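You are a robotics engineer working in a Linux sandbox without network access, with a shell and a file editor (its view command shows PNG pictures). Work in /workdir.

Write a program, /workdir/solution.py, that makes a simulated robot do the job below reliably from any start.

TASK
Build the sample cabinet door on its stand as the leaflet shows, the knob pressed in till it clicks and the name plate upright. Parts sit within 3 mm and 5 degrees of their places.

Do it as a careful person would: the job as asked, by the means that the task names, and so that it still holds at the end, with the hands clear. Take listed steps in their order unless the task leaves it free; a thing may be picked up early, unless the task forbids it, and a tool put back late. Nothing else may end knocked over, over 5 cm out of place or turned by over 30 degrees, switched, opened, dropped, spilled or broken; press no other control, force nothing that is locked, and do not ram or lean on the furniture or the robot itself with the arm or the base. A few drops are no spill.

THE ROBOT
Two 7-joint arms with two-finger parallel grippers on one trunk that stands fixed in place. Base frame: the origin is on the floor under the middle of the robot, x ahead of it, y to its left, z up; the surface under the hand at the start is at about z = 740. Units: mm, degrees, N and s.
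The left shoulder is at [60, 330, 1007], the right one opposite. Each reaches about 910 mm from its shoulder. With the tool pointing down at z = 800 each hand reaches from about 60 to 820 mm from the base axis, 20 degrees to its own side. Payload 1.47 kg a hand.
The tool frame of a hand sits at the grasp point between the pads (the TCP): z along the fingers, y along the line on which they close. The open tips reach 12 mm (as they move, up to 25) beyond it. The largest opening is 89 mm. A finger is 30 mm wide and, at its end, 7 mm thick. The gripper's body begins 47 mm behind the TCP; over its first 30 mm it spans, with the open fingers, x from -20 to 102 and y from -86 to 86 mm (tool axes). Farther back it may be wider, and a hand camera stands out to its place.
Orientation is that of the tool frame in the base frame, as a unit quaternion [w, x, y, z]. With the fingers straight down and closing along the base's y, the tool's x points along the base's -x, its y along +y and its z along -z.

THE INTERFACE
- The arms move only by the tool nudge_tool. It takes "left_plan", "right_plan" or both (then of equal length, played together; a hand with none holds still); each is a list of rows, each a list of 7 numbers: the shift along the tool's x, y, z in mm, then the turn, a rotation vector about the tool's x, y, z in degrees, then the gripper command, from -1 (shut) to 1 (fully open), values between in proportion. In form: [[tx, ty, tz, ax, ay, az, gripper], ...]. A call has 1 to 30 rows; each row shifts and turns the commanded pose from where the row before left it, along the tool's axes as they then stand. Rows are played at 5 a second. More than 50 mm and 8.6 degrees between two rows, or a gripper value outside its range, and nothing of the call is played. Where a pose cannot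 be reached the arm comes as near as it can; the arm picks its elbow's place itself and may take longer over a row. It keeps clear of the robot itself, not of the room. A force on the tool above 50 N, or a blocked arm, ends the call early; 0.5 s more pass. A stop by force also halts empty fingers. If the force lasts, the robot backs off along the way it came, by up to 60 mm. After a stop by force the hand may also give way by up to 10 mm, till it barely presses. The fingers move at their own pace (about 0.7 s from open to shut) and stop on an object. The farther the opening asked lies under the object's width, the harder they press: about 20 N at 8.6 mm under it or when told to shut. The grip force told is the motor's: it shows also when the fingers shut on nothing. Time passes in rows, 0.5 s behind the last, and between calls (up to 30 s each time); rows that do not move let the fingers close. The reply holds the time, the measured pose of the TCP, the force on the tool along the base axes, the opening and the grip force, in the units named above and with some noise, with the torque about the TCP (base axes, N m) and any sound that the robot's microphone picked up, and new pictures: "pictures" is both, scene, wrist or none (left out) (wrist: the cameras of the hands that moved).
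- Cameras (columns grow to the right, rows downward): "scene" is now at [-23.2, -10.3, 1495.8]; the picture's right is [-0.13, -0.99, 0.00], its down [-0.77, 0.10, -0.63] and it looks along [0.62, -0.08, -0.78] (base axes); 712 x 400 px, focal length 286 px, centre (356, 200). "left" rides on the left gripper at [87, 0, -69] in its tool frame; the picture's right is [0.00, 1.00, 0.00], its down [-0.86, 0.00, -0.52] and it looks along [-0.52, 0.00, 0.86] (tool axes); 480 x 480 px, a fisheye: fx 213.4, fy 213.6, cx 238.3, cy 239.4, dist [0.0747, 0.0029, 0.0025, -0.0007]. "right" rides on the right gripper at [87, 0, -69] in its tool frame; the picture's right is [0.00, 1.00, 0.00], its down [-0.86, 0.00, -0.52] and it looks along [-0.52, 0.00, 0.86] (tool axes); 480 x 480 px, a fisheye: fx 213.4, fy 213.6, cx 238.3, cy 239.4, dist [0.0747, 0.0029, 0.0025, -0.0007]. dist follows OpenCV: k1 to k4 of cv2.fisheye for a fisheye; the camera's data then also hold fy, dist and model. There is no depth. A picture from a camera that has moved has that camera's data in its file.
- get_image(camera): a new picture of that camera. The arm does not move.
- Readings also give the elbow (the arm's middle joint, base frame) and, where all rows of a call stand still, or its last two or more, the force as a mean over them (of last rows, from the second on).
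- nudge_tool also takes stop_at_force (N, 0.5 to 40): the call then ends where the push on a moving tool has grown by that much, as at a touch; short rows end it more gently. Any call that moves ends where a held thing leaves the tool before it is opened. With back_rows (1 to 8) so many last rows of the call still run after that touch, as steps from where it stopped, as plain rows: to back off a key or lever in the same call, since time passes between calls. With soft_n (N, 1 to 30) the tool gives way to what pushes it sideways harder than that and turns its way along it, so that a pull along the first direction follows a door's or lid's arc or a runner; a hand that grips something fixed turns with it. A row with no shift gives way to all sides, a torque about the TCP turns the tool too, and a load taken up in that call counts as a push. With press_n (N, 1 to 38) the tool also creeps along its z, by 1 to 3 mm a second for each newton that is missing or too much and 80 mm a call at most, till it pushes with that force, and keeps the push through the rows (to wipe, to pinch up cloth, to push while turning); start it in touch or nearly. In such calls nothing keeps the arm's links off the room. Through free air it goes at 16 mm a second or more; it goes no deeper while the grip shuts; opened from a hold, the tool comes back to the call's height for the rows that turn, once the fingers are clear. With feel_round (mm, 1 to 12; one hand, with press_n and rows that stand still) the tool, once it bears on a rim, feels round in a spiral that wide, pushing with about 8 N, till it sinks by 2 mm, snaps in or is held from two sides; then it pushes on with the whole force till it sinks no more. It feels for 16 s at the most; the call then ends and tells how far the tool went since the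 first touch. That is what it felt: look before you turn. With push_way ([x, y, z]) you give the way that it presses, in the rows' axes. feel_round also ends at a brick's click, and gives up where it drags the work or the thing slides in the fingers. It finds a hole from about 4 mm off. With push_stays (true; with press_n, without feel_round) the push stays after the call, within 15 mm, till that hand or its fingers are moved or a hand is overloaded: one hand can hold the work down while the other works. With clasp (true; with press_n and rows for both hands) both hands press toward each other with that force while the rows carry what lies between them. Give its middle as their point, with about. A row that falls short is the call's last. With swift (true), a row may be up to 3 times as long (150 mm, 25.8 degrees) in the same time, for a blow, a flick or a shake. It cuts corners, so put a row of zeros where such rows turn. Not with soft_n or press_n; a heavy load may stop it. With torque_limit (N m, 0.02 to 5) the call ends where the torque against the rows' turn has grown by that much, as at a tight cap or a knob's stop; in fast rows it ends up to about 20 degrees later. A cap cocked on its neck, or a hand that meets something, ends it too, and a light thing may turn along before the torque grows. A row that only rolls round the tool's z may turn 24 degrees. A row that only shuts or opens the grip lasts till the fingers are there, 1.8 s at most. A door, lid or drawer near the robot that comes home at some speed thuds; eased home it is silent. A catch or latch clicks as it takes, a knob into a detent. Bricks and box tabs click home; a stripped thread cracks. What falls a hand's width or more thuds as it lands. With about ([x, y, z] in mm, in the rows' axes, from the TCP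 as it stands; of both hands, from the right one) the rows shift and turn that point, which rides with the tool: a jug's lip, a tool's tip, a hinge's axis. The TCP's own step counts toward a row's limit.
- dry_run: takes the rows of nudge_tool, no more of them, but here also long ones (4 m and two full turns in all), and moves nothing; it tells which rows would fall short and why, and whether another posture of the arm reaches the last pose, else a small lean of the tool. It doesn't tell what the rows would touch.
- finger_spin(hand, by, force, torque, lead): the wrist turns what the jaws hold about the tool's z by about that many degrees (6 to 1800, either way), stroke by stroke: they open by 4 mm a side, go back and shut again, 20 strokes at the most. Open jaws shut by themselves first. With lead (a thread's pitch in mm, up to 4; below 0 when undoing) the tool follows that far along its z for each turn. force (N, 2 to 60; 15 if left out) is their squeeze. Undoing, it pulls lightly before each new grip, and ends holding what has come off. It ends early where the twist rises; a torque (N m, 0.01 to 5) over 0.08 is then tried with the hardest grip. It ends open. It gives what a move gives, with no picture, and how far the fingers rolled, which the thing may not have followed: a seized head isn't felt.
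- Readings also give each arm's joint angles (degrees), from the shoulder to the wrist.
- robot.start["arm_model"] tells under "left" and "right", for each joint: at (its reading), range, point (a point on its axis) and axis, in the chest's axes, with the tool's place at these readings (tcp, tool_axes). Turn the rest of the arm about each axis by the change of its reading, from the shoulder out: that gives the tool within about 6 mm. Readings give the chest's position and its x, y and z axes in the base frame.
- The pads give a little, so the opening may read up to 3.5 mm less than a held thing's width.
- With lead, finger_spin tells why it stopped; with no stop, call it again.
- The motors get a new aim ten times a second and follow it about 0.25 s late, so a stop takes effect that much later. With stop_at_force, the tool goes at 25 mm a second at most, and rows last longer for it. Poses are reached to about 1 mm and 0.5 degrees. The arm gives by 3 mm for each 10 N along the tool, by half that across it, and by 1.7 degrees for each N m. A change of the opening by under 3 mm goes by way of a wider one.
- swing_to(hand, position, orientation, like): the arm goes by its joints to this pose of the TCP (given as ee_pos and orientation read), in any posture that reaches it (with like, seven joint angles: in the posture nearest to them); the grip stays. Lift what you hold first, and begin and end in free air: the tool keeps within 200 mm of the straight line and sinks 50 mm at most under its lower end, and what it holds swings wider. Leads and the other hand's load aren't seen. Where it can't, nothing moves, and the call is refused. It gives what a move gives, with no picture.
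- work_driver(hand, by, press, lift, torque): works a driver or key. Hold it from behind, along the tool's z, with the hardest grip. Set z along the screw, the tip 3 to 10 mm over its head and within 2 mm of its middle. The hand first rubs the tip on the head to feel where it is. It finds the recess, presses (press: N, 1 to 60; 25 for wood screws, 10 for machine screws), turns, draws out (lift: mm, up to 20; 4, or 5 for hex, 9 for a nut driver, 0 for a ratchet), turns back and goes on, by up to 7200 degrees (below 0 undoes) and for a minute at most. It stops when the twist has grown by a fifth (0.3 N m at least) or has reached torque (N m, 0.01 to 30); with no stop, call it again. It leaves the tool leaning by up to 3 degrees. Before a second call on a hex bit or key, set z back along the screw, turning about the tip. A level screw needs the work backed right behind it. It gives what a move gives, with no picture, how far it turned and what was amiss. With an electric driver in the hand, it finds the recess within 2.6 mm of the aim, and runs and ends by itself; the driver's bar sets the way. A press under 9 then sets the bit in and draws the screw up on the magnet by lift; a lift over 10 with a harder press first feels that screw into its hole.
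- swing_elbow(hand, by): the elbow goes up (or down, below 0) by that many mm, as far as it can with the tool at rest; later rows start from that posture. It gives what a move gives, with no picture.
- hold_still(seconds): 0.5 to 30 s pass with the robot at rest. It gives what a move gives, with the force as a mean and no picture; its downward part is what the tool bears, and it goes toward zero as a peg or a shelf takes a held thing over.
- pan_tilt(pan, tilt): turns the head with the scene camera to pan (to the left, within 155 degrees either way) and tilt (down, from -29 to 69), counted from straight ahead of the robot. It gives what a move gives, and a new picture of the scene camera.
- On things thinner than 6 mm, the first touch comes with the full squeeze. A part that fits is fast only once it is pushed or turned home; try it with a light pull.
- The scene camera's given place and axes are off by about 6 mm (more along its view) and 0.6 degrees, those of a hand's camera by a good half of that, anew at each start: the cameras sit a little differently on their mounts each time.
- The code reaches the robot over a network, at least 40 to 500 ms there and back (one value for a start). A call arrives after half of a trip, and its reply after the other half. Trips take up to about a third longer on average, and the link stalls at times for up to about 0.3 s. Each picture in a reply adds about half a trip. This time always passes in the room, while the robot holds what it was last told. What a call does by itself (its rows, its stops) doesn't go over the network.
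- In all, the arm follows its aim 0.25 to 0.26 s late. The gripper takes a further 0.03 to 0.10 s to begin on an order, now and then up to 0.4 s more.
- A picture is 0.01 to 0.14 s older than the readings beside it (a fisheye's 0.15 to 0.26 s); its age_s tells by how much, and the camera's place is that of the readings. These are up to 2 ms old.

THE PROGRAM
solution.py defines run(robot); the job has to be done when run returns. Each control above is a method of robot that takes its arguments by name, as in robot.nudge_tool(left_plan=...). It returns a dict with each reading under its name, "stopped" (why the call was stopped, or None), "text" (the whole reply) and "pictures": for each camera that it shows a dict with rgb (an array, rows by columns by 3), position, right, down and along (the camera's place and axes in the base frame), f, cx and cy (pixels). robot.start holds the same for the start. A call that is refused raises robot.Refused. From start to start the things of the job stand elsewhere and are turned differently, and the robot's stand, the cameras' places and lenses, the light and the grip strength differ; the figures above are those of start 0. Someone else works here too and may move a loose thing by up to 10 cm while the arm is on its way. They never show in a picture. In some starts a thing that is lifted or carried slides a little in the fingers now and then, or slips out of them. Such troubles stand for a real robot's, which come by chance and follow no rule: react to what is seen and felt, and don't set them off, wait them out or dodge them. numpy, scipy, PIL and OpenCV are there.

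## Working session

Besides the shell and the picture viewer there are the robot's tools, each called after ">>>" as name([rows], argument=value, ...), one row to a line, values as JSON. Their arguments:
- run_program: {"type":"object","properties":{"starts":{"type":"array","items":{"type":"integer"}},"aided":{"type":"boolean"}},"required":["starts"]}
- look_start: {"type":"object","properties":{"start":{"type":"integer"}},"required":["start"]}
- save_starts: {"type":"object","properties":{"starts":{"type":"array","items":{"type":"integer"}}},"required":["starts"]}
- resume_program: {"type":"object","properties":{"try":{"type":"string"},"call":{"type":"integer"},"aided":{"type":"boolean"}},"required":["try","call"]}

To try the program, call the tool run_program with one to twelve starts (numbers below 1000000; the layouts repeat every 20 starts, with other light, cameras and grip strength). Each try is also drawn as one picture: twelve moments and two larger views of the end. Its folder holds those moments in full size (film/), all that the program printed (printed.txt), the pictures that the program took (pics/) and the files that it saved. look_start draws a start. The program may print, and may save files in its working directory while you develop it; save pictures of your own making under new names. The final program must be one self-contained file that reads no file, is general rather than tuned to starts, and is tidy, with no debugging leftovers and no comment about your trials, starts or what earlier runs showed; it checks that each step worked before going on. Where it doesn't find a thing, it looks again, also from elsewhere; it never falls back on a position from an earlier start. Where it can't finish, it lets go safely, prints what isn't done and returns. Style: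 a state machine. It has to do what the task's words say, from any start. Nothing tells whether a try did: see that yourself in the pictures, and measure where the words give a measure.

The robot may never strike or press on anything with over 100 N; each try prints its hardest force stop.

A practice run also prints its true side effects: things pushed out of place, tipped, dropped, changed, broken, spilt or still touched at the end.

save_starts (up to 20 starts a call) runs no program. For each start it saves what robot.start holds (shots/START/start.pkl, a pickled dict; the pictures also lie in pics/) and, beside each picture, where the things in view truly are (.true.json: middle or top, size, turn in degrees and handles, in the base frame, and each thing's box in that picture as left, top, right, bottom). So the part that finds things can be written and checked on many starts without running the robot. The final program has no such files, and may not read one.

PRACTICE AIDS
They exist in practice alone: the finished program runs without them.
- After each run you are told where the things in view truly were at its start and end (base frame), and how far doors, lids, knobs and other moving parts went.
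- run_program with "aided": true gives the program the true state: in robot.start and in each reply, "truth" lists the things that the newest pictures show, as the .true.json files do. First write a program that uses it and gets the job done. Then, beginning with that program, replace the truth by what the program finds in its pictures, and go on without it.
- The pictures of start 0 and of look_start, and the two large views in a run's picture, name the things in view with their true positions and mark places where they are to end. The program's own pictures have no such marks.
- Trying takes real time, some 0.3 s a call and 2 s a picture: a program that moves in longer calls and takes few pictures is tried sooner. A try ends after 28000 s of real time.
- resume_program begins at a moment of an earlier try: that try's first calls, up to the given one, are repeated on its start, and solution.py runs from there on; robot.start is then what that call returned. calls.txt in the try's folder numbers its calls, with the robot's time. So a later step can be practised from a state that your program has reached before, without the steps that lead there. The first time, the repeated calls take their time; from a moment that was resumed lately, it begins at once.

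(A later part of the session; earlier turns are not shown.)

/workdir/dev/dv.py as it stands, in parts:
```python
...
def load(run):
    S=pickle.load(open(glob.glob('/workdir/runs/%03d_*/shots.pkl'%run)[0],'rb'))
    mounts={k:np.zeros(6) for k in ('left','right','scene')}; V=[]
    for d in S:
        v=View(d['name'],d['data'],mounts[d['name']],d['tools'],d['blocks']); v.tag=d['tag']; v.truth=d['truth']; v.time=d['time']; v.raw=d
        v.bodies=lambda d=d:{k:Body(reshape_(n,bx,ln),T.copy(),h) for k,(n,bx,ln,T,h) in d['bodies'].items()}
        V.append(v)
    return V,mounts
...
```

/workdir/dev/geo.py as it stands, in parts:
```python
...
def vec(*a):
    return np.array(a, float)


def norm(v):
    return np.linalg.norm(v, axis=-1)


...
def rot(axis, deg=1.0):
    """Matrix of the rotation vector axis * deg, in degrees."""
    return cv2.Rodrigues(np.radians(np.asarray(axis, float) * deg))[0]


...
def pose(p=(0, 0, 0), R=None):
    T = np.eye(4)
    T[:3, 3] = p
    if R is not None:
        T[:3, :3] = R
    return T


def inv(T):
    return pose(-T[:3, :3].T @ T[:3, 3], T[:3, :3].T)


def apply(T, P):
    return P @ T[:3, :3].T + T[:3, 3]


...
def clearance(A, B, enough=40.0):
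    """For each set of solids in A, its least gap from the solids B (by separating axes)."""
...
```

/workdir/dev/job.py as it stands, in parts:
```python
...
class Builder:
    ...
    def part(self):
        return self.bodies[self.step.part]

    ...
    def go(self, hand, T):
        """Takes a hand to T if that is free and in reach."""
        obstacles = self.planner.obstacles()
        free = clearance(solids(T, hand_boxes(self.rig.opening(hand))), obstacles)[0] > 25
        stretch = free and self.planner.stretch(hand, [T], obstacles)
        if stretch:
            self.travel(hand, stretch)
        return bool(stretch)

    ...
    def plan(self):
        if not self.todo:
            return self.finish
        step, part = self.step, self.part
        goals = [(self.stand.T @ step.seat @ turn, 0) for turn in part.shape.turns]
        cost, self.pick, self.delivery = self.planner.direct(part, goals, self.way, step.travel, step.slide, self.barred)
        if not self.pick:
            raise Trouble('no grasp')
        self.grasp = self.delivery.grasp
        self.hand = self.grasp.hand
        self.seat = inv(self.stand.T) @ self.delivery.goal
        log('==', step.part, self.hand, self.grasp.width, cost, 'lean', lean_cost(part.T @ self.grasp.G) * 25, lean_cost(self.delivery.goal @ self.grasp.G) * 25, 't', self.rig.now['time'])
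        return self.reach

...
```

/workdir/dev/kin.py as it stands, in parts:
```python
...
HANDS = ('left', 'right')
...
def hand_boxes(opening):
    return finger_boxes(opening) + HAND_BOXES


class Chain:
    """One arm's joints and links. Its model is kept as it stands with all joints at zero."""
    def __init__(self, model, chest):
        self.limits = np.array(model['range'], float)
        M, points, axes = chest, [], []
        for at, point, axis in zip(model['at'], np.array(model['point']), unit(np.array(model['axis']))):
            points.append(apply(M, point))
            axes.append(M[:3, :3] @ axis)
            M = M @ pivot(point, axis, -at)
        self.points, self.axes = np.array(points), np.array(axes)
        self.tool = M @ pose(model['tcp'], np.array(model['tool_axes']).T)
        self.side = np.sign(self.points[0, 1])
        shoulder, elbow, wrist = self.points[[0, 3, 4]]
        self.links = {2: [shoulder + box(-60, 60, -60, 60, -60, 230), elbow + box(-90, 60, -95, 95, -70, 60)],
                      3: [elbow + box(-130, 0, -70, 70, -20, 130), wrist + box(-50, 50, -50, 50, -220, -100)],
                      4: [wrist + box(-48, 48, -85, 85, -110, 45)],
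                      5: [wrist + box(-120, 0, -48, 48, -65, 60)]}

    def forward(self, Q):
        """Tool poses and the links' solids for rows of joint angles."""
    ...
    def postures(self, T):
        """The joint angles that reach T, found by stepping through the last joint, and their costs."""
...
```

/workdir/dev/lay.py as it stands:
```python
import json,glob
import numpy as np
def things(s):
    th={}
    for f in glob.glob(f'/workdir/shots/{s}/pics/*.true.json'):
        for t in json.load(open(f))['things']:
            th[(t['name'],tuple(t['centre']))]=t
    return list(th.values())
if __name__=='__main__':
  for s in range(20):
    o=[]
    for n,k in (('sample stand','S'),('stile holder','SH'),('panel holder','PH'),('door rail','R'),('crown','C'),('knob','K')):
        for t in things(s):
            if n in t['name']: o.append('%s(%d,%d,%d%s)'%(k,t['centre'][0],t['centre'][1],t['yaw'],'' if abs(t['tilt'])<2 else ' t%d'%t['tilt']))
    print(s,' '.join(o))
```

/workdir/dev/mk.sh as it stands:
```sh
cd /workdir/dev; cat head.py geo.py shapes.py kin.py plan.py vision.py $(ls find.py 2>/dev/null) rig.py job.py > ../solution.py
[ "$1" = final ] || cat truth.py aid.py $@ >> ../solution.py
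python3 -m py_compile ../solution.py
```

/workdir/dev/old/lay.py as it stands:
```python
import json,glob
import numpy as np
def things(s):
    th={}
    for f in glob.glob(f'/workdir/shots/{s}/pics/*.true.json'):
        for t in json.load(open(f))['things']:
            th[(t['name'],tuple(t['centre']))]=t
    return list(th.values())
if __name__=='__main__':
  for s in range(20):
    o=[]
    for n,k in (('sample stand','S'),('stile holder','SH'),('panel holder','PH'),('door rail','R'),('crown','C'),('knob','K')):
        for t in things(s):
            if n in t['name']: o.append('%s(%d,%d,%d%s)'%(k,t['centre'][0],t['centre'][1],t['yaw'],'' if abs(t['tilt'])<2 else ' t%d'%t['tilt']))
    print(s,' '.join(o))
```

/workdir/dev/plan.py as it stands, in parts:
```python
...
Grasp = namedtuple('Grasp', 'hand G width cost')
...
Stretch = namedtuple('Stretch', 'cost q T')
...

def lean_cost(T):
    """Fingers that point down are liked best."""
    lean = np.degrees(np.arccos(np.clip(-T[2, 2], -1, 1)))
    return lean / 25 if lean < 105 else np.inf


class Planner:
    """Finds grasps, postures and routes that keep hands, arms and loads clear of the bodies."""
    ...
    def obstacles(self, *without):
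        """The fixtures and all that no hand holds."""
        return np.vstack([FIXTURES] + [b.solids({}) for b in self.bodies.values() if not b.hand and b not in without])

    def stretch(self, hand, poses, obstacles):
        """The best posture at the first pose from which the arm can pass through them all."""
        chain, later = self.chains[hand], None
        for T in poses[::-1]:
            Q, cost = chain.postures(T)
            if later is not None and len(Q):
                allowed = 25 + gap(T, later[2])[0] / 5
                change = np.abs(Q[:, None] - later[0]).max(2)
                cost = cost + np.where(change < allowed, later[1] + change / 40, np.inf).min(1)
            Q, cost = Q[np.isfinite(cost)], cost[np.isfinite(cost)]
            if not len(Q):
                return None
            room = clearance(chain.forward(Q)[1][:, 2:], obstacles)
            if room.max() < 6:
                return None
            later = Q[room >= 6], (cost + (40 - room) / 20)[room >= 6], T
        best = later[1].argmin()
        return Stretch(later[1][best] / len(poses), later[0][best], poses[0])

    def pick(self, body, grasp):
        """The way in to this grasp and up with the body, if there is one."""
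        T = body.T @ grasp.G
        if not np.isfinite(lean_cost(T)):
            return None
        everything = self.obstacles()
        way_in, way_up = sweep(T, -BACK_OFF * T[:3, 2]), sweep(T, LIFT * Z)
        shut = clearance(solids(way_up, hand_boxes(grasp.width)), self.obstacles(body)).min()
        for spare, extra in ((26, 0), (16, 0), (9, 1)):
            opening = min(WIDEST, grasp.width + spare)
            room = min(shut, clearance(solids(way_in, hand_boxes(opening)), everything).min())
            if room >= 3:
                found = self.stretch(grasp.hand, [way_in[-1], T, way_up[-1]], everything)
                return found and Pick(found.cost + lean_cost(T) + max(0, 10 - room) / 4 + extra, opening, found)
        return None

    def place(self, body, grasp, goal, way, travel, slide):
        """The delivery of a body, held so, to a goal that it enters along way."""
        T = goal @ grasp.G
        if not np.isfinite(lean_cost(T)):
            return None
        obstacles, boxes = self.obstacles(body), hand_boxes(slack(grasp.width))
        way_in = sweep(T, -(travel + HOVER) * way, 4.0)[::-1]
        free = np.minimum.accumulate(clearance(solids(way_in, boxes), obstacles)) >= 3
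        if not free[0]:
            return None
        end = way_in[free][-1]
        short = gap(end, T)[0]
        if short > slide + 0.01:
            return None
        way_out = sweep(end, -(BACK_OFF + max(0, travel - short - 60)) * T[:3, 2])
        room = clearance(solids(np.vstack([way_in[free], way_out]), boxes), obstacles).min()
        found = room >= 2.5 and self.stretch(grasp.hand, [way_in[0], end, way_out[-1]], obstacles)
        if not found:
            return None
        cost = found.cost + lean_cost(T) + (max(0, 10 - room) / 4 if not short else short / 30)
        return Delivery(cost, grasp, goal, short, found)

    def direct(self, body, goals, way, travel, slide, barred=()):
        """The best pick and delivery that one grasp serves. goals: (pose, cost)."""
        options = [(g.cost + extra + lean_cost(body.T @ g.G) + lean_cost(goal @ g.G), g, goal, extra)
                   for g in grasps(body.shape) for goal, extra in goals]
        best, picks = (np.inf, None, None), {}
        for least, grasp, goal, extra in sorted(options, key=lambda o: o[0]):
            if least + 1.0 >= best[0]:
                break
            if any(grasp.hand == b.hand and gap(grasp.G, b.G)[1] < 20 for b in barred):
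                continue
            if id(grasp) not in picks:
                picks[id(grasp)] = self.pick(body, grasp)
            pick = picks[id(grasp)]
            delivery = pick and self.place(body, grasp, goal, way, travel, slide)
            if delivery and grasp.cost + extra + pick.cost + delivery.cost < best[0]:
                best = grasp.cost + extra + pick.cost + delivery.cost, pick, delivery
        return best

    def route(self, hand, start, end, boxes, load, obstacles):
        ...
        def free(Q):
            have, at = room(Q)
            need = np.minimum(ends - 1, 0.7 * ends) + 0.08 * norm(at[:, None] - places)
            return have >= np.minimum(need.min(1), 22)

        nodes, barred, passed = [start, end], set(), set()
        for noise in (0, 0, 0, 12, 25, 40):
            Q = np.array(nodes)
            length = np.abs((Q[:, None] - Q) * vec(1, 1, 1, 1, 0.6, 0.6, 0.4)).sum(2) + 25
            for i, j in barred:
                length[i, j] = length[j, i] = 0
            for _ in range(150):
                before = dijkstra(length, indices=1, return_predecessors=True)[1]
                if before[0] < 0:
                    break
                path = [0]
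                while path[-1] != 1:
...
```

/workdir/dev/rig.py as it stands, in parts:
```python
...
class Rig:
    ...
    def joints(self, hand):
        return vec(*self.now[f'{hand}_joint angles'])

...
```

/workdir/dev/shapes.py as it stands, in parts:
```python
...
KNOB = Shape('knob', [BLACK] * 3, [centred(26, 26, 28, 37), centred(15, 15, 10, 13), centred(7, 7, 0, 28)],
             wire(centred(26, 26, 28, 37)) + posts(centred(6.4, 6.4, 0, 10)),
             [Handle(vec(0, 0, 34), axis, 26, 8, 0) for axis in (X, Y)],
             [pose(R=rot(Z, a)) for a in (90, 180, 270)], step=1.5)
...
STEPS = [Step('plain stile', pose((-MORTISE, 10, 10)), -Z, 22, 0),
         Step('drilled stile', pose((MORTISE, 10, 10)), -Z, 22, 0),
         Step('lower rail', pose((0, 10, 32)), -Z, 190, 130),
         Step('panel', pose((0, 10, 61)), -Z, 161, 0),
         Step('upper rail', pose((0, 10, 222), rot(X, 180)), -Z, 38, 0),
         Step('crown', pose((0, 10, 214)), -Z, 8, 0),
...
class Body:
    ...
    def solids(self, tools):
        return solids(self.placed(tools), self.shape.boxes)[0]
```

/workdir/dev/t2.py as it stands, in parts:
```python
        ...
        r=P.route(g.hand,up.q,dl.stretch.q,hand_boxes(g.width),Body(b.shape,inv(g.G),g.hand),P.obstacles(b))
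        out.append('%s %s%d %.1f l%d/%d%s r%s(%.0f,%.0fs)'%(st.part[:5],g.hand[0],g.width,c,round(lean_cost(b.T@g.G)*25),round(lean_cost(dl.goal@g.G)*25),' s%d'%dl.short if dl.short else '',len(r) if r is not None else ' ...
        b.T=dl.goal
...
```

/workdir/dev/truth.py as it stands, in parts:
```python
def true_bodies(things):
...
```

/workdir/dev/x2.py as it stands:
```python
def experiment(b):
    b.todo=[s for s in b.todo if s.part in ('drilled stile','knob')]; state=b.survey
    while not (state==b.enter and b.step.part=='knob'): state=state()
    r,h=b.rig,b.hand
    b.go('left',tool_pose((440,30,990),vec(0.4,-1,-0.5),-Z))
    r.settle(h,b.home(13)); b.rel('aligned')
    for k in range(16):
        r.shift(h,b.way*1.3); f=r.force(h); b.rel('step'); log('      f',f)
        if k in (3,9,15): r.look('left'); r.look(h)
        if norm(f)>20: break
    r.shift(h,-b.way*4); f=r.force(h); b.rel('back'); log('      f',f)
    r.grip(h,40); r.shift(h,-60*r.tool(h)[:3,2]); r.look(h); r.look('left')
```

>>> run_program(starts=[2], aided=true)

```text
start 2: the program ran to its end; ended at 188 s after 127 calls; force stops 0; side effects: sd knob is still touched; picture: runs/017_start2/film.png
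truly, at the start (base frame, mm): sample stand middle [498.0, -82.0, 756.0], turned -91.0 degrees; plain stile middle [578.0, 124.0, 854.0], turned -96.0 degrees; drilled stile middle [532.0, 195.0, 854.0], turned -96.0 degrees; door rail middle [362.0, -290.0, 759.0], turned -84.0 degrees; door rail middle [351.0, -45.0, 759.0], turned -75.0 degrees; door panel middle [524.0, -297.0, 814.0], turned -84.0 degrees; crown moulding middle [276.0, -142.0, 751.0], turned -92.0 degrees; name plate middle [450.0, -305.0, 773.0], turned -84.0 degrees; square knob middle [397.0, 183.0, 758.0], turned 136.0 degrees; stile holder middle [523.0, 163.0, 755.0], turned -96.0 degrees; slate strip middle [476.0, 287.0, 746.0], turned -87.0 degrees; amber strip middle [526.0, 287.0, 746.0], turned -94.0 degrees; pearl strip middle [576.0, 287.0, 746.0], turned -88.0 degrees; square stone tile middle [641.0, 287.0, 746.0], turned -96.0 degrees; black strip middle [491.0, 427.0, 746.0], turned -88.0 degrees; copper strip middle [551.0, 427.0, 746.0], turned -89.0 degrees
truly, at the end (base frame, mm): sample stand middle [498.0, -82.0, 756.0], turned -91.0 degrees; plain stile middle [578.0, 124.0, 854.0], turned -96.0 degrees; drilled stile middle [506.0, -158.0, 856.0], turned -91.0 degrees; door rail middle [362.0, -290.0, 759.0], turned -84.0 degrees; door rail middle [351.0, -45.0, 759.0], turned -75.0 degrees; door panel middle [524.0, -297.0, 814.0], turned -84.0 degrees; crown moulding middle [276.0, -142.0, 751.0], turned -92.0 degrees; name plate middle [450.0, -305.0, 773.0], turned -84.0 degrees; square knob middle [398.0, 184.0, 802.0], turned 133.0 degrees; stile holder middle [523.0, 163.0, 755.0], turned -96.0 degrees; slate strip middle [476.0, 287.0, 746.0], turned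 -87.0 degrees; amber strip middle [526.0, 287.0, 746.0], turned -94.0 degrees; pearl strip middle [576.0, 287.0, 746.0], turned -88.0 degrees; black strip middle [491.0, 427.0, 746.0], turned -88.0 degrees; square stone tile middle [641.0, 287.0, 746.0], turned -96.0 degrees; copper strip middle [551.0, 427.0, 746.0], turned -89.0 degrees
mounts [-2.45 -4.82  1.47  0.02  0.09 -0.01] [-1.19 -3.25  5.81 -0.04  0.57 -0.09] [ 3.37 -0.96  2.69 -0.44 -0.19 -0.67] [0.79 0.8  0.92 0.75 0.78 0.72 0.72 0.75 0.76]
== drilled stile left 19 5.61 lean 15.0 15.0 t 93.3
  seen [ 0.87 -0.42  0.  ] 0.84 0.85 53.09
  held [ 0.13  0.2  -0.57] [-0.01 -0.19  0.14] 0.87
  held [ 0.26 -0.21 -0.42] [-0.02  0.09 -0.17] 0.99 stand [ 1.57 -0.39] -0.05 0.84 114.28
  held [ 0.41  0.28 -0.2 ] [ 0.02 -0.14  0.16] 0.99 stand [-0.18 -0.16] 0.0 0.88 112.91
   aligned [ 1.3   0.42 25.77] [ 0.04 -0.12  0.3 ] [0.7, 0.4, -0.7] 137.2
   entered [ 0.25  0.31 21.66] [-0.13  0.21  0.36] [0.4, -0.2, -1.8] 138.8
  held [-0.49  0.04 -0.16] [ 0.02  0.03 -0.  ] 0.99 stand [-0.2  -0.26] 0.07 0.93 110.11
   aligned [-0.96  0.86 24.49] [ 0.26  0.01 -0.06] [0.0, 0.0, -0.7] 144.4
   entered [-0.34  0.41 10.08] [ 0.27  0.18 -0.14] [0.0, -0.5, -0.2] 146.8
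   on [-0.48  0.59  1.19] [ 0.19 -0.07 -0.07] [0.3, -1.0, 0.1] 148.1
   on [-0.66  0.77  1.19] [ 0.26  0.01 -0.06] [-0.4, -0.8, 2.3] 148.9
   pressed [-0.06  0.88  1.19] [ 0.26  0.01 -0.06] [-0.2, 1.2, 11.6] 150.6
    f [-0.76  1.92 11.38]
    f [-0.04  0.7   7.85]
   sits [ 0.49 -0.09 -0.11] [-0.11 -0.31  0.07] 0.89 55.37
== knob left 26 8.98 lean 15.0 75.0 t 159.2
  seen [-0.8   1.49  0.  ] 2.36 0.61 92.79
  held [ 0.03 -0.   -1.23] [-0.07  3.32  0.06] 0.94
TROUBLE no free route for the left hand
```

```bash
cd /workdir/dev; cat > t6.py <<'E'
from dv import *
V,m=load(17); v=V[-1]; B=v.bodies(); print(v.tag,{k:b.hand for k,b in B.items()})
d=pickle.load(open(f'/workdir/shots/2/start.pkl','rb'))
chest=pose(d['chest position'],np.array(d['chest axes']).T); chains={h:Chain(d['arm_model'][h],chest) for h in HANDS}
P=Planner(chains,B); st=STEPS[6]; S=B['stand'].T; k=B['knob']
T=v.tools['left']; print(T)
Q,c=chains['left'].postures(T); print(Q[np.argsort(c)[:5]])
for u in KNOB.turns:
    g=Grasp('left',inv(k.T),26,0); dl=P.place(k,g,S@st.seat@u,S[:3,:3]@st.way,st.travel,st.slide)
    if dl: print(dl.stretch, clearance(chains['left'].forward(dl.stretch.q)[1].reshape(-1,1,5,3),v.blocks[8:]), clearance(solids(dl.stretch.T,hand_boxes(26)).reshape(-1,1,5,3),P.obstacles()))
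E
OMP_NUM_THREADS=1 python3 t6.py; tail -3 ../runs/017_start2/calls.txt | cut -c1-300
```

```text
experiment/take/sight {'stand': None, 'stile holder': None, 'panel holder': None, 'plain stile': None, 'lower rail': None, 'panel': None, 'crown': None, 'name plate': None, 'upper rail': None, 'knob': 'left', 'leaflet': None}
[[  0.67  -0.72  -0.18 399.7 ]
 [ -0.7   -0.69   0.18 182.  ]
 [ -0.26   0.    -0.97 833.8 ]
 [  0.     0.     0.     1.  ]]
[[ 127.05  -22.66  -98.55  133.36  -29.94   62.33    3.  ]
 [ 128.63  -18.85 -100.69  133.72  -26.17   60.61    0.  ]
 [ 125.97  -26.71  -96.8   132.96  -33.72   64.36    6.  ]
 [ 125.24  -31.02  -95.26  132.52  -37.53   66.73    9.  ]
 [ 131.    -15.25 -103.54  134.03  -22.41   59.18   -3.  ]]
Stretch(cost=np.float64(6.248640021465673), q=array([  27.1 ,   35.5 ,   47.01,  127.37, -134.34,   91.39, -126.  ]), T=array([[   0.28,    0.  ,    0.96,  420.48],
       [   0.96,   -0.  ,   -0.28, -156.27],
       [  -0.  ,    1.  ,   -0.  ,  917.5 ],
       [   0.  ,    0.  ,    0.  ,    1.  ]])) [40. 40. 40. 40. 40. 40.] [40. 40. 40. 40. 40. 40. 40. 40. 40. 40. 40. 40. 40.]
Stretch(cost=np.float64(9.028368443130994), q=array([  60.87,   44.9 ,   18.29,  110.47, -118.34,  106.63,  -30.  ]), T=array([[   0.26,    0.02,    0.97,  420.4 ],
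       [  -0.  ,    1.  ,   -0.02, -160.95],
       [  -0.97,    0.  ,    0.26,  912.82],
       [   0.  ,    0.  ,    0.  ,    1.  ]])) [40. 40. 40. 40. 40. 40.] [40.   40.   40.   40.   40.   40.   40.   40.   40.   40.   29.94 38.1  40.  ]
Stretch(cost=np.float64(4.836237142377258), q=array([-161.67,  -48.65, -113.07,  115.68, -120.01,  100.37,  129.  ]), T=array([[   0.26,   -0.02,    0.97,  420.4 ],
       [  -0.  ,   -1.  ,   -0.02, -160.95],
       [   0.97,   -0.  ,   -0.26,  922.18],
       [   0.  ,    0.  ,    0.  ,    1.  ]])) [40. 40. 40. 40. 40. 40.] [40. 40. 40. 40. 40. 40. 40. 40. 40. 40. 40. 40. 40.]
125 186.2 s nudge_tool
126 187.3 s hold_still
127 187.4 s get_image
```

View /workdir/runs/017_start2/film.png

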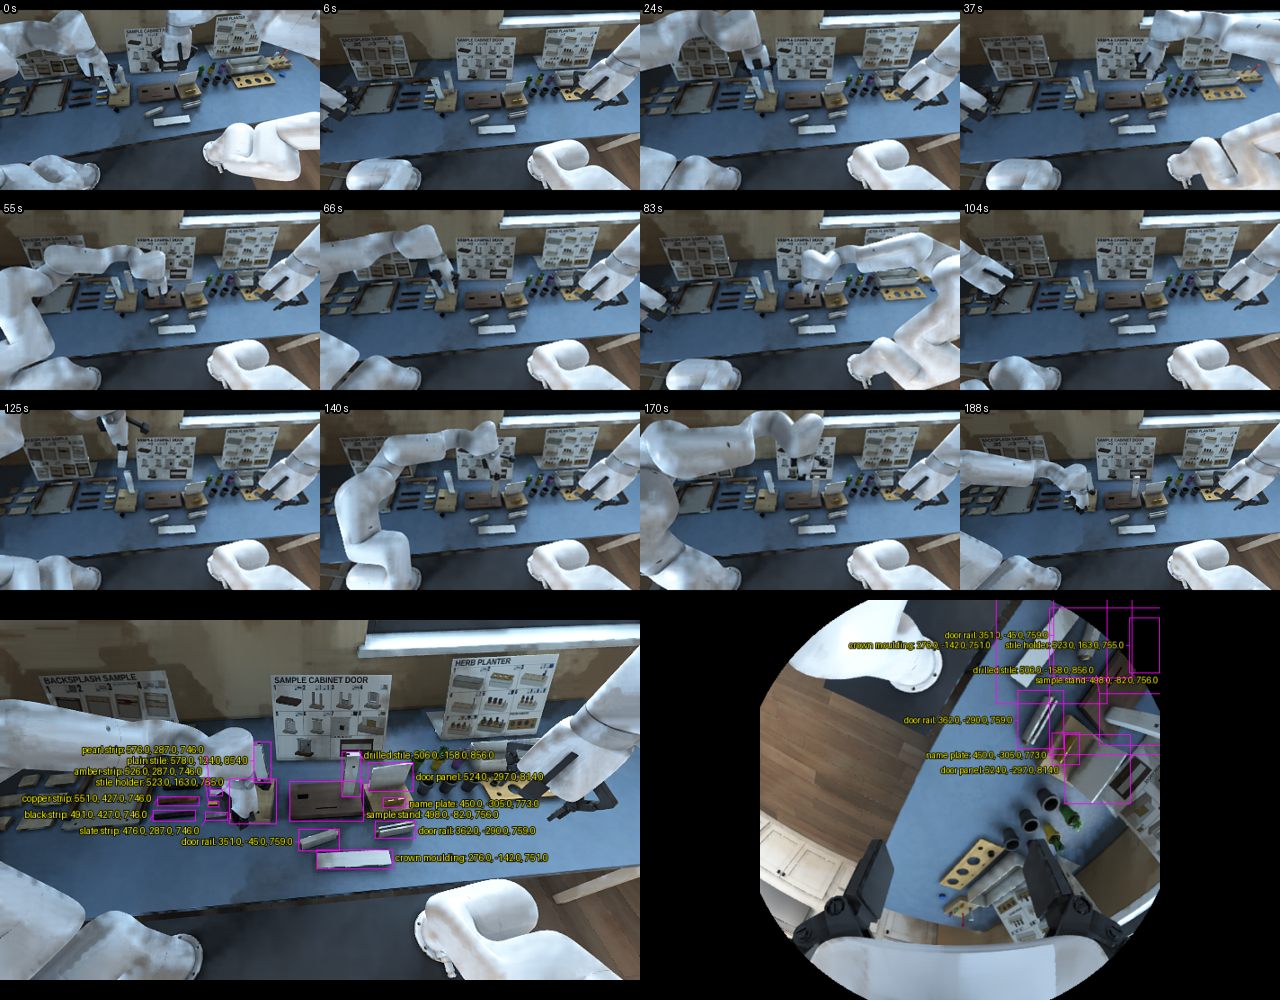

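```bash
cd /workdir/dev; python3 -c "
import pickle
d=pickle.load(open('/workdir/shots/2/start.pkl','rb')); print(d['arm_model']['left']['range'],d['arm_model']['right']['range']); print([k for k in d])
"
python3 - <<'E'
import re
s=open('plan.py').read()
s=s.replace('''    def stretch(self, hand, poses, obstacles):
        """The best posture at the first pose from which the arm can pass through them all."""''','''    def stretch(self, hand, poses, obstacles, near):
        """The best posture at the first pose, not far from near, from which the arm can pass through them all."""''')
s=s.replace('''        best = later[1].argmin()
        return Stretch(later[1][best] / len(poses), later[0][best], poses[0])''','''        cost = later[1] / len(poses) + (joint_distance(later[0], near) / 250) ** 2
        return Stretch(cost.min(), later[0][cost.argmin()], poses[0])''')
s=s.replace('''def lean_cost(T):''','''def joint_distance(a, b):
    return np.abs((a - b) * vec(1, 1, 1, 1, 0.6, 0.6, 0.4)).sum(-1)


def lean_cost(T):''')
s=s.replace("np.abs((Q[:, None] - Q) * vec(1, 1, 1, 1, 0.6, 0.6, 0.4)).sum(2) + 25","joint_distance(Q[:, None], Q) + 25")
s=s.replace("[way_in[-1], T, way_up[-1]], everything)","[way_in[-1], T, way_up[-1]], everything, self.chains[grasp.hand].easy)")
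s=s.replace("def place(self, body, grasp, goal, way, travel, slide):","def place(self, body, grasp, near, goal, way, travel, slide):")
s=s.replace("[way_in[0], end, way_out[-1]], obstacles)","[way_in[0], end, way_out[-1]], obstacles, near)")
s=s.replace("self.place(body, grasp, goal, way, travel, slide)","self.place(body, grasp, pick.stretch.q, goal, way, travel, slide)")
s=s.replace("return lean / 25 if lean < 105 else np.inf","return lean / 40 + (lean / 50) ** 2 if lean < 105 else np.inf")
open('plan.py','w').write(s)
s=open('kin.py').read()
s=s.replace('''        shoulder, elbow, wrist = self.points[[0, 3, 4]]
''','''        self.easy = vec(*model['at'])
        shoulder, elbow, wrist = self.points[[0, 3, 4]]
''',1)
open('kin.py','w').write(s)
s=open('job.py').read()
s=s.replace("self.planner.stretch(hand, [T], obstacles)","self.planner.stretch(hand, [T], obstacles, self.rig.joints(hand))")
s=s.replace("lean_cost(part.T @ self.grasp.G) * 25, lean_cost(self.delivery.goal @ self.grasp.G) * 25","np.degrees(np.arccos(-vec((part.T @ self.grasp.G)[2, 2], (self.delivery.goal @ self.grasp.G)[2, 2])))")
open('job.py','w').write(s)
s=open('t2.py').read()
s=s.replace("P.obstacles())\n","P.obstacles(),pk.stretch.q)\n").replace("round(lean_cost(b.T@g.G)*25),round(lean_cost(dl.goal@g.G)*25)","round(np.degrees(np.arccos(-(b.T@g.G)[2,2]*.99999))),round(np.degrees(np.arccos(-(dl.goal@g.G)[2,2]*.99999)))")
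open('t2.py','w').write(s)
E
OMP_NUM_THREADS=1 python3 t2.py 2 3 5 11; grep -h joint ../shots/*/*.txt 2>/dev/null | head -3; python3 -c "
import pickle
for s in range(6):
  d=pickle.load(open(f'/workdir/shots/{s}/start.pkl','rb')); print(d['left_joint angles'],d['right_joint angles'])
"
```

```text
[[-175.0, 175.0], [-116.0, 118.0], [-175.0, 175.0], [-3.0, 181.0], [-175.0, 175.0], [-95.0, 178.0], [-175.0, 175.0]] [[-175.0, 175.0], [-116.0, 118.0], [-175.0, 175.0], [-3.0, 181.0], [-175.0, 175.0], [-95.0, 178.0], [-175.0, 175.0]]
['stopped', 'text', 'time', 'left_ee_pos', 'left_orientation', 'left_contact_force', 'left_ft_torque', 'left_opening', 'left_gripper_force', 'left_joint angles', 'left_elbow', 'right_ee_pos', 'right_orientation', 'right_contact_force', 'right_ft_torque', 'right_opening', 'right_gripper_force', 'right_joint angles', 'right_elbow', 'chest position', 'chest axes', 'head pan, tilt', 'pictures', 'arm_model']
2 plain l19 3.7 l15/15 r3(2,0s) | drill l19 7.0 l30/30 r3(4,0s) | lower r19 6.1 l15/15 s91 r4(8,0s) | panel r6 1.8 l0/0 r3(0,0s) | upper r19 2.1 l0/0 r4(1,0s) | crown r45 3.9 l0/0 r3(2,0s) | knob l26 12.3 l30/60 r4(9,1s) | name  r70 4.6 l15/15 r5(1,0s)
3 plain l19 5.3 l30/30 r2(3,0s) | drill r19 7.5 l30/30 r3(5,0s) | lower r19 6.3 l15/15 s91 r3(11,0s) | panel r6 1.2 l0/0 r3(0,0s) | upper r19 1.4 l0/0 r4(0,0s) | crown r45 3.4 l0/0 r3(2,0s) | knob r26 12.0 l30/60 r2(8,0s) | name  r70 4.8 l15/15 r4(1,0s)
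5 plain r19 6.6 l30/30 r3(4,0s) | drill l19 4.8 l15/15 r3(3,0s) | lower r19 6.5 l0/0 s107 r3(8,0s) | panel r6 1.6 l0/0 r3(0,0s) | upper r19 1.7 l0/0 r4(1,0s) | crown r45 3.2 l0/0 r3(2,0s) | knob l26 14.5 l45/90 r4(4,1s) | name  r70 7.5 l15/15 r3(1,1s)
11 plain r19 6.4 l30/30 r2(4,0s) | drill r19 6.4 l30/30 r2(4,0s) | lower r19 7.8 l0/0 s107 r3(10,0s) | panel r6 1.4 l0/0 r3(0,0s) | upper r19 1.5 l0/0 r4(1,1s) | crown r45 3.0 l0/0 r3(1,0s) | knob r26 9.6 l2/15 r4(2,1s) | name  r70 4.2 l15/15 r4(1,0s)
[40.2, -11.3, -13.0, 117.7, -2.6, 73.3, -151.8] [66.4, -36.5, -26.3, 119.2, -15.4, 94.3, -136.4]
[36.7, -25.4, -16.9, 128.8, -7.4, 75.8, -156.8] [82.6, -28.6, -48.5, 118.9, -21.3, 81.5, -138.8]
[39.1, -16.0, -14.7, 123.9, -4.2, 71.7, -153.7] [57.4, -23.6, -19.4, 114.8, -7.7, 87.6, -140.2]
[42.0, -8.1, -13.0, 115.4, -1.9, 72.5, -150.3] [78.9, -34.0, -48.2, 127.7, -25.3, 77.7, -138.2]
[26.6, 6.8, 12.6, 92.1, -1.5, 81.2, -140.7] [65.0, -52.0, -33.7, 123.9, -26.5, 101.6, -143.0]
[61.3, -25.3, -22.9, 119.6, -9.6, 84.1, -138.6] [77.4, -37.5, -42.1, 116.7, -24.1, 92.7, -139.4]
```

```bash
cd /workdir/dev; sed -i "s/self.easy = vec(\*model\['at'\])/self.easy = vec(*model['at'][:6], 0)/" kin.py; sed -i "s/    b.go('left',tool_pose((440,30,990),vec(0.4,-1,-0.5),-Z))/    o=OTHER[h]; print('cam',b.go(o,tool_pose((450,-160+SIDE[o]*150,990),vec(0.2,-SIDE[o],-0.7),-Z)))/; s/r.look('left')/r.look(o)/g" x2.py; cat x2.py; sh mk.sh x2.py && echo ok
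```

```text
def experiment(b):
    b.todo=[s for s in b.todo if s.part in ('drilled stile','knob')]; state=b.survey
    while not (state==b.enter and b.step.part=='knob'): state=state()
    r,h=b.rig,b.hand
    o=OTHER[h]; print('cam',b.go(o,tool_pose((450,-160+SIDE[o]*150,990),vec(0.2,-SIDE[o],-0.7),-Z)))
    r.settle(h,b.home(13)); b.rel('aligned')
    for k in range(16):
        r.shift(h,b.way*1.3); f=r.force(h); b.rel('step'); log('      f',f)
        if k in (3,9,15): r.look(o); r.look(h)
        if norm(f)>20: break
    r.shift(h,-b.way*4); f=r.force(h); b.rel('back'); log('      f',f)
    r.grip(h,40); r.shift(h,-60*r.tool(h)[:3,2]); r.look(h); r.look(o)
ok
```

>>> run_program(starts=[2], aided=true)

```text
start 2: the program ran to its end; ended at 245 s after 178 calls; force stops 0; side effects: none; picture: runs/018_start2/film.png
truly, at the start (base frame, mm): sample stand middle [498.0, -82.0, 756.0], turned -91.0 degrees; plain stile middle [578.0, 124.0, 854.0], turned -96.0 degrees; drilled stile middle [532.0, 195.0, 854.0], turned -96.0 degrees; door rail middle [362.0, -290.0, 759.0], turned -84.0 degrees; door rail middle [351.0, -45.0, 759.0], turned -75.0 degrees; door panel middle [524.0, -297.0, 814.0], turned -84.0 degrees; crown moulding middle [276.0, -142.0, 751.0], turned -92.0 degrees; name plate middle [450.0, -305.0, 773.0], turned -84.0 degrees; square knob middle [397.0, 183.0, 758.0], turned 136.0 degrees; stile holder middle [523.0, 163.0, 755.0], turned -96.0 degrees; slate strip middle [476.0, 287.0, 746.0], turned -87.0 degrees; amber strip middle [526.0, 287.0, 746.0], turned -94.0 degrees; pearl strip middle [576.0, 287.0, 746.0], turned -88.0 degrees; square stone tile middle [641.0, 287.0, 746.0], turned -96.0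 degrees; black strip middle [491.0, 427.0, 746.0], turned -88.0 degrees; copper strip middle [551.0, 427.0, 746.0], turned -89.0 degrees
truly, at the end (base frame, mm): sample stand middle [498.0, -82.0, 756.0], turned -91.0 degrees; plain stile middle [578.0, 124.0, 854.0], turned -96.0 degrees; drilled stile middle [506.0, -158.0, 856.0], turned -91.0 degrees; door rail middle [362.0, -290.0, 759.0], turned -84.0 degrees; door rail middle [351.0, -45.0, 759.0], turned -75.0 degrees; door panel middle [524.0, -297.0, 814.0], turned -84.0 degrees; crown moulding middle [276.0, -142.0, 751.0], turned -92.0 degrees; name plate middle [450.0, -305.0, 773.0], turned -84.0 degrees; square knob middle [489.0, -162.0, 917.0], turned -91.0 degrees; panel holder middle [489.0, -300.0, 754.0], turned -84.0 degrees; wick cup middle [516.0, -436.0, 769.0], turned -90.0 degrees; basil pot middle [621.0, -436.0, 791.0], turned -90.0 degrees; wick cup middle [516.0, -518.0, 769.0], turned -90.0 degrees; chives pot middle [621.0, -518.0, 793.0], turned -10.0 degrees; wick cup middle [516.0, -600.0, 769.0], turned -90.0 degrees; sage pot middle [621.0, -600.0, 791.0], turned -50.0 degrees
 [ 0.2   0.35 11.69] [-0.02 -0.06  0.01] [-1.0, 0.6, -0.3] 130.9
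   on [0.4  0.26 1.19] [-0.02 -0.06  0.01] [0.2, 0.2, -1.3] 132.2
   on [0.4  0.26 1.19] [-0.02 -0.06  0.01] [-0.7, 0.6, 1.0] 133.1
   pressed [1.2  1.51 1.11] [ 0.31 -0.24  0.02] [-0.4, 2.8, 11.0] 134.7
    f [-0.24  2.54 11.31]
    f [-0.34  1.    6.16]
   sits [0.13 0.13 0.53] [-0.09 -0.03  0.13] 0.9 36.98
== knob left 26 12.31 lean [30. 60.] t 143.0
  seen [1.06 1.71 0.  ] 0.05 0.56 83.9
  held [ 1.01 -0.   -1.83] [ 0.11  1.41 -0.1 ] 0.75
  held [-0.27 -0.    1.6 ] [0.01 0.16 0.05] 0.93 stand [-1.48  0.76] 0.04 0.76 243.65
  held [-0.2  -0.    0.08] [ 0.   -0.15  0.07] 0.89 stand [0.07 0.09] 0.08 0.79 208.69
cam True
   aligned [  0.23 -12.81   0.33] [-0.02  0.34  0.13] [-0.2, 0.4, -0.8] 187.8
   step [ -0.35 -11.52   0.23] [-0.02  0.29 -0.03] [0.0, 0.2, -1.0] 190.3
      f [-0.13  0.05 -0.27]
   step [  0.13 -10.51   0.23] [-0.02  0.29 -0.03] [0.0, 0.9, -0.4] 192.8
      f [-0.02 -0.06 -0.09]
   step [ 0.31 -9.01 -0.17] [-0.02  0.29 -0.03] [0.0, -0.2, -1.2] 195.3
      f [-0.11 -0.35 -0.36]
   step [-0.53 -6.92 -0.17] [-0.02  0.29 -0.03] [-0.2, 0.6, 0.4] 197.8
      f [-0.07 -0.12 -0.34]
   step [-0.63 -6.92 -0.17] [-0.02  0.29 -0.03] [0.3, -1.0, -1.5] 203.0
      f [ 0.07 -0.34 -0.38]
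   step [-0.06 -5.21  1.03] [-0.02  0.29 -0.03] [-1.0, -0.2, -0.1] 205.4
      f [-0.44 -0.22 -0.2 ]
   step [ 0.33 -4.21  0.43] [-0.02  0.29 -0.03] [-0.8, 0.5, -1.1] 208.0
      f [-1.51 -0.06 -1.19]
   step [-0.4  -2.32  0.73] [-0.02  0.29 -0.03] [-0.5, 0.3, -1.4] 210.6
      f [-0.05  0.03 -1.47]
   step [-0.93 -0.83  0.53] [-0.02  0.29 -0.03] [-0.6, 0.2, -0.5] 213.0
      f [-0.35 -0.13 -0.51]
   step [-0.84 -0.12 -0.57] [-0.02  0.29 -0.03] [0.6, 0.2, 0.1] 215.5
      f [-0.18 -0.16  0.06]
   step [-0.58  2.08 -0.47] [-0.02  0.29 -0.03] [-0.5, -0.1, -0.2] 220.7
      f [-0.09 -0.21 -0.25]
   step [0.21 3.09 1.33] [-0.02  0.29 -0.03] [0.1, -0.7, -1.4] 223.9
      f [ 0.11 -0.02 -1.17]
   step [-0.61  4.35  0.91] [-0.28  0.29 -0.03] [-1.3, 0.2, -3.1] 226.6
      f [-0.43 -0.05 -2.64]
   ! hold_still {'heard': 'snap'}
   step [-0.21  6.46  1.1 ] [-0.17  0.25 -0.18] [-2.1, 0.5, -1.4] 229.1
      f [-1.87  0.05 -1.22]
   step [-0.02  6.77  1.2 ] [-0.17  0.25 -0.18] [-2.3, 0.5, -2.8] 231.7
      f [-2.52  0.45 -2.54]
   step [0.57 7.16 1.21] [-0.28  0.46 -0.33] [-4.0, 1.9, -1.8] 234.2
      f [-3.68  0.8  -2.37]
   back [0.41 6.01 1.21] [ 0.08  0.4  -0.22] [-0.3, 0.2, -1.3] 239.3
      f [-0.58  0.58 -0.98]
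```

```bash
cd /workdir/dev
cat > t7.py <<'E'
from dv import *
from lay import things
import collections
sz={}
for s in range(20):
    th=things(s); B=true_bodies(th); N={t['name']:t for t in th}; o=[]
    for h,rs in (('stile holder',('plain stile','drilled stile')),('panel holder',('door panel','name plate'))):
        for r in rs:
            if h in N and r in N: o.append('%s %s %d'%(r[:6],(rot(Z,-N[h]['yaw'])@(vec(*N[r]['centre'])-N[h]['centre'])).round().astype(int),N[r]['yaw']-N[h]['yaw']))
    mine=('stand','stile','rail','panel','crown','name plate','square knob')
    cl=[t for t in th if not any(k in t['name'] for k in mine)]
    for t in cl: sz[t['name']]=t.get('size')
    near=[]
    for k in ('lower rail','upper rail','crown','knob','name plate','panel'):
        if k in B:
            m=apply(B[k].T,B[k].shape.middle); c=sorted([(norm(m[:2]-t['centre'][:2]),t['name']) for t in cl if 'size' in t and t['size'][2]>20])
            if c and c[0][0]<190: near.append('%s-%s %d'%(k[:5],c[0][1],c[0][0]))
    print(s,*o,'|',*near, '|',[ (t['centre'],t['yaw']) for t in th if t['name']=='leaflet'])
print(sz)
E
python3 t7.py
```

```text
0 plain  [33 58 99] 0 drille [-33   6  99] 0 | | []
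1 plain  [33 58 99] 0 drille [-33   4  99] 0 door p [ 0 35 60] 0 name p [  0 -40  19] 0 | | []
2 plain  [33 59 99] 0 drille [-33   6  99] 0 | | []
3 plain  [33 58 99] 0 drille [-33   5  99] 0 door p [-1 35 60] 0 name p [  0 -40  19] 0 | | []
4 plain  [33 57 99] 0 drille [-33   5  99] 0 door p [ 0 35 60] 0 name p [ -1 -40  19] 0 | | []
5 plain  [33 58 99] 0 drille [-33   5  99] 0 door p [ 0 36 60] 0 name p [  1 -40  19] 0 | name -wick cup 120 panel-wick cup 156 | []
6 | | []
7 plain  [33 58 99] 0 drille [-33   5  99] 0 door p [ 0 35 60] 0 name p [  0 -40  19] 0 | panel-wick cup 163 | []
8 plain  [33 58 99] 0 drille [-33   5  99] 0 door p [ 0 35 60] 0 name p [  1 -40  19] 0 | | []
9 plain  [34 58 99] 0 drille [-33   5  99] 0 door p [ 0 35 60] 0 name p [  0 -39  19] 0 | name -wick cup 134 panel-wick cup 132 | []
10 plain  [32 58 99] 0 drille [-33   5  99] 0 | | []
11 plain  [33 57 99] 0 drille [-33   5  99] 0 door p [ 1 35 60] 0 name p [  0 -40  19] 0 | | []
12 plain  [33 57 99] 0 drille [-33   5  99] 0 door p [ 0 35 60] 0 name p [  0 -39  19] 0 | name -wick cup 137 panel-basil pot 133 | [([764.0, -209.0, 873.0], -89.0)]
13 plain  [33 58 99] 0 drille [-33   5  99] 0 door p [ 0 35 60] 0 name p [  0 -40  19] 0 | | []
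14 plain  [33 57 99] 0 drille [-33   4  99] 0 door p [ 0 35 60] 0 name p [  0 -40  19] 0 | name -wick cup 128 panel-basil pot 129 | []
15 plain  [33 58 99] 0 drille [-33   5  99] 0 door p [ 0 34 60] 0 name p [  0 -40  19] 0 | | []
16 plain  [33 57 99] 0 drille [-33   5  99] 0 door p [ 0 36 60] 0 name p [  1 -39  19] 0 | name -wick cup 146 panel-wick cup 136 | []
17 plain  [33 58 99] 0 drille [-33   4  99] 0 | | []
18 plain  [33 58 99] 0 drille [-33   6  99] 0 door p [ 0 34 60] 0 name p [  0 -40  19] 0 | name -wick cup 134 panel-wick cup 152 | []
19 plain  [33 58 99] 0 drille [-34   6  99] 0 door p [ 0 35 60] 0 name p [  0 -40  19] 0 | | []
{'slate strip': [70.0, 16.0, 12.0], 'amber strip': [70.0, 16.0, 12.0], 'pearl strip': [70.0, 16.0, 12.0], 'black strip': [130.0, 16.0, 12.0], 'copper strip': [130.0, 16.0, 12.0], 'square stone tile': [50.0, 50.0, 12.0], 'wick cup': [52.0, 52.0, 59.0], 'basil pot': [46.0, 46.0, 102.0], 'leaflet': [420.0, 193.0, 265.0]}
```

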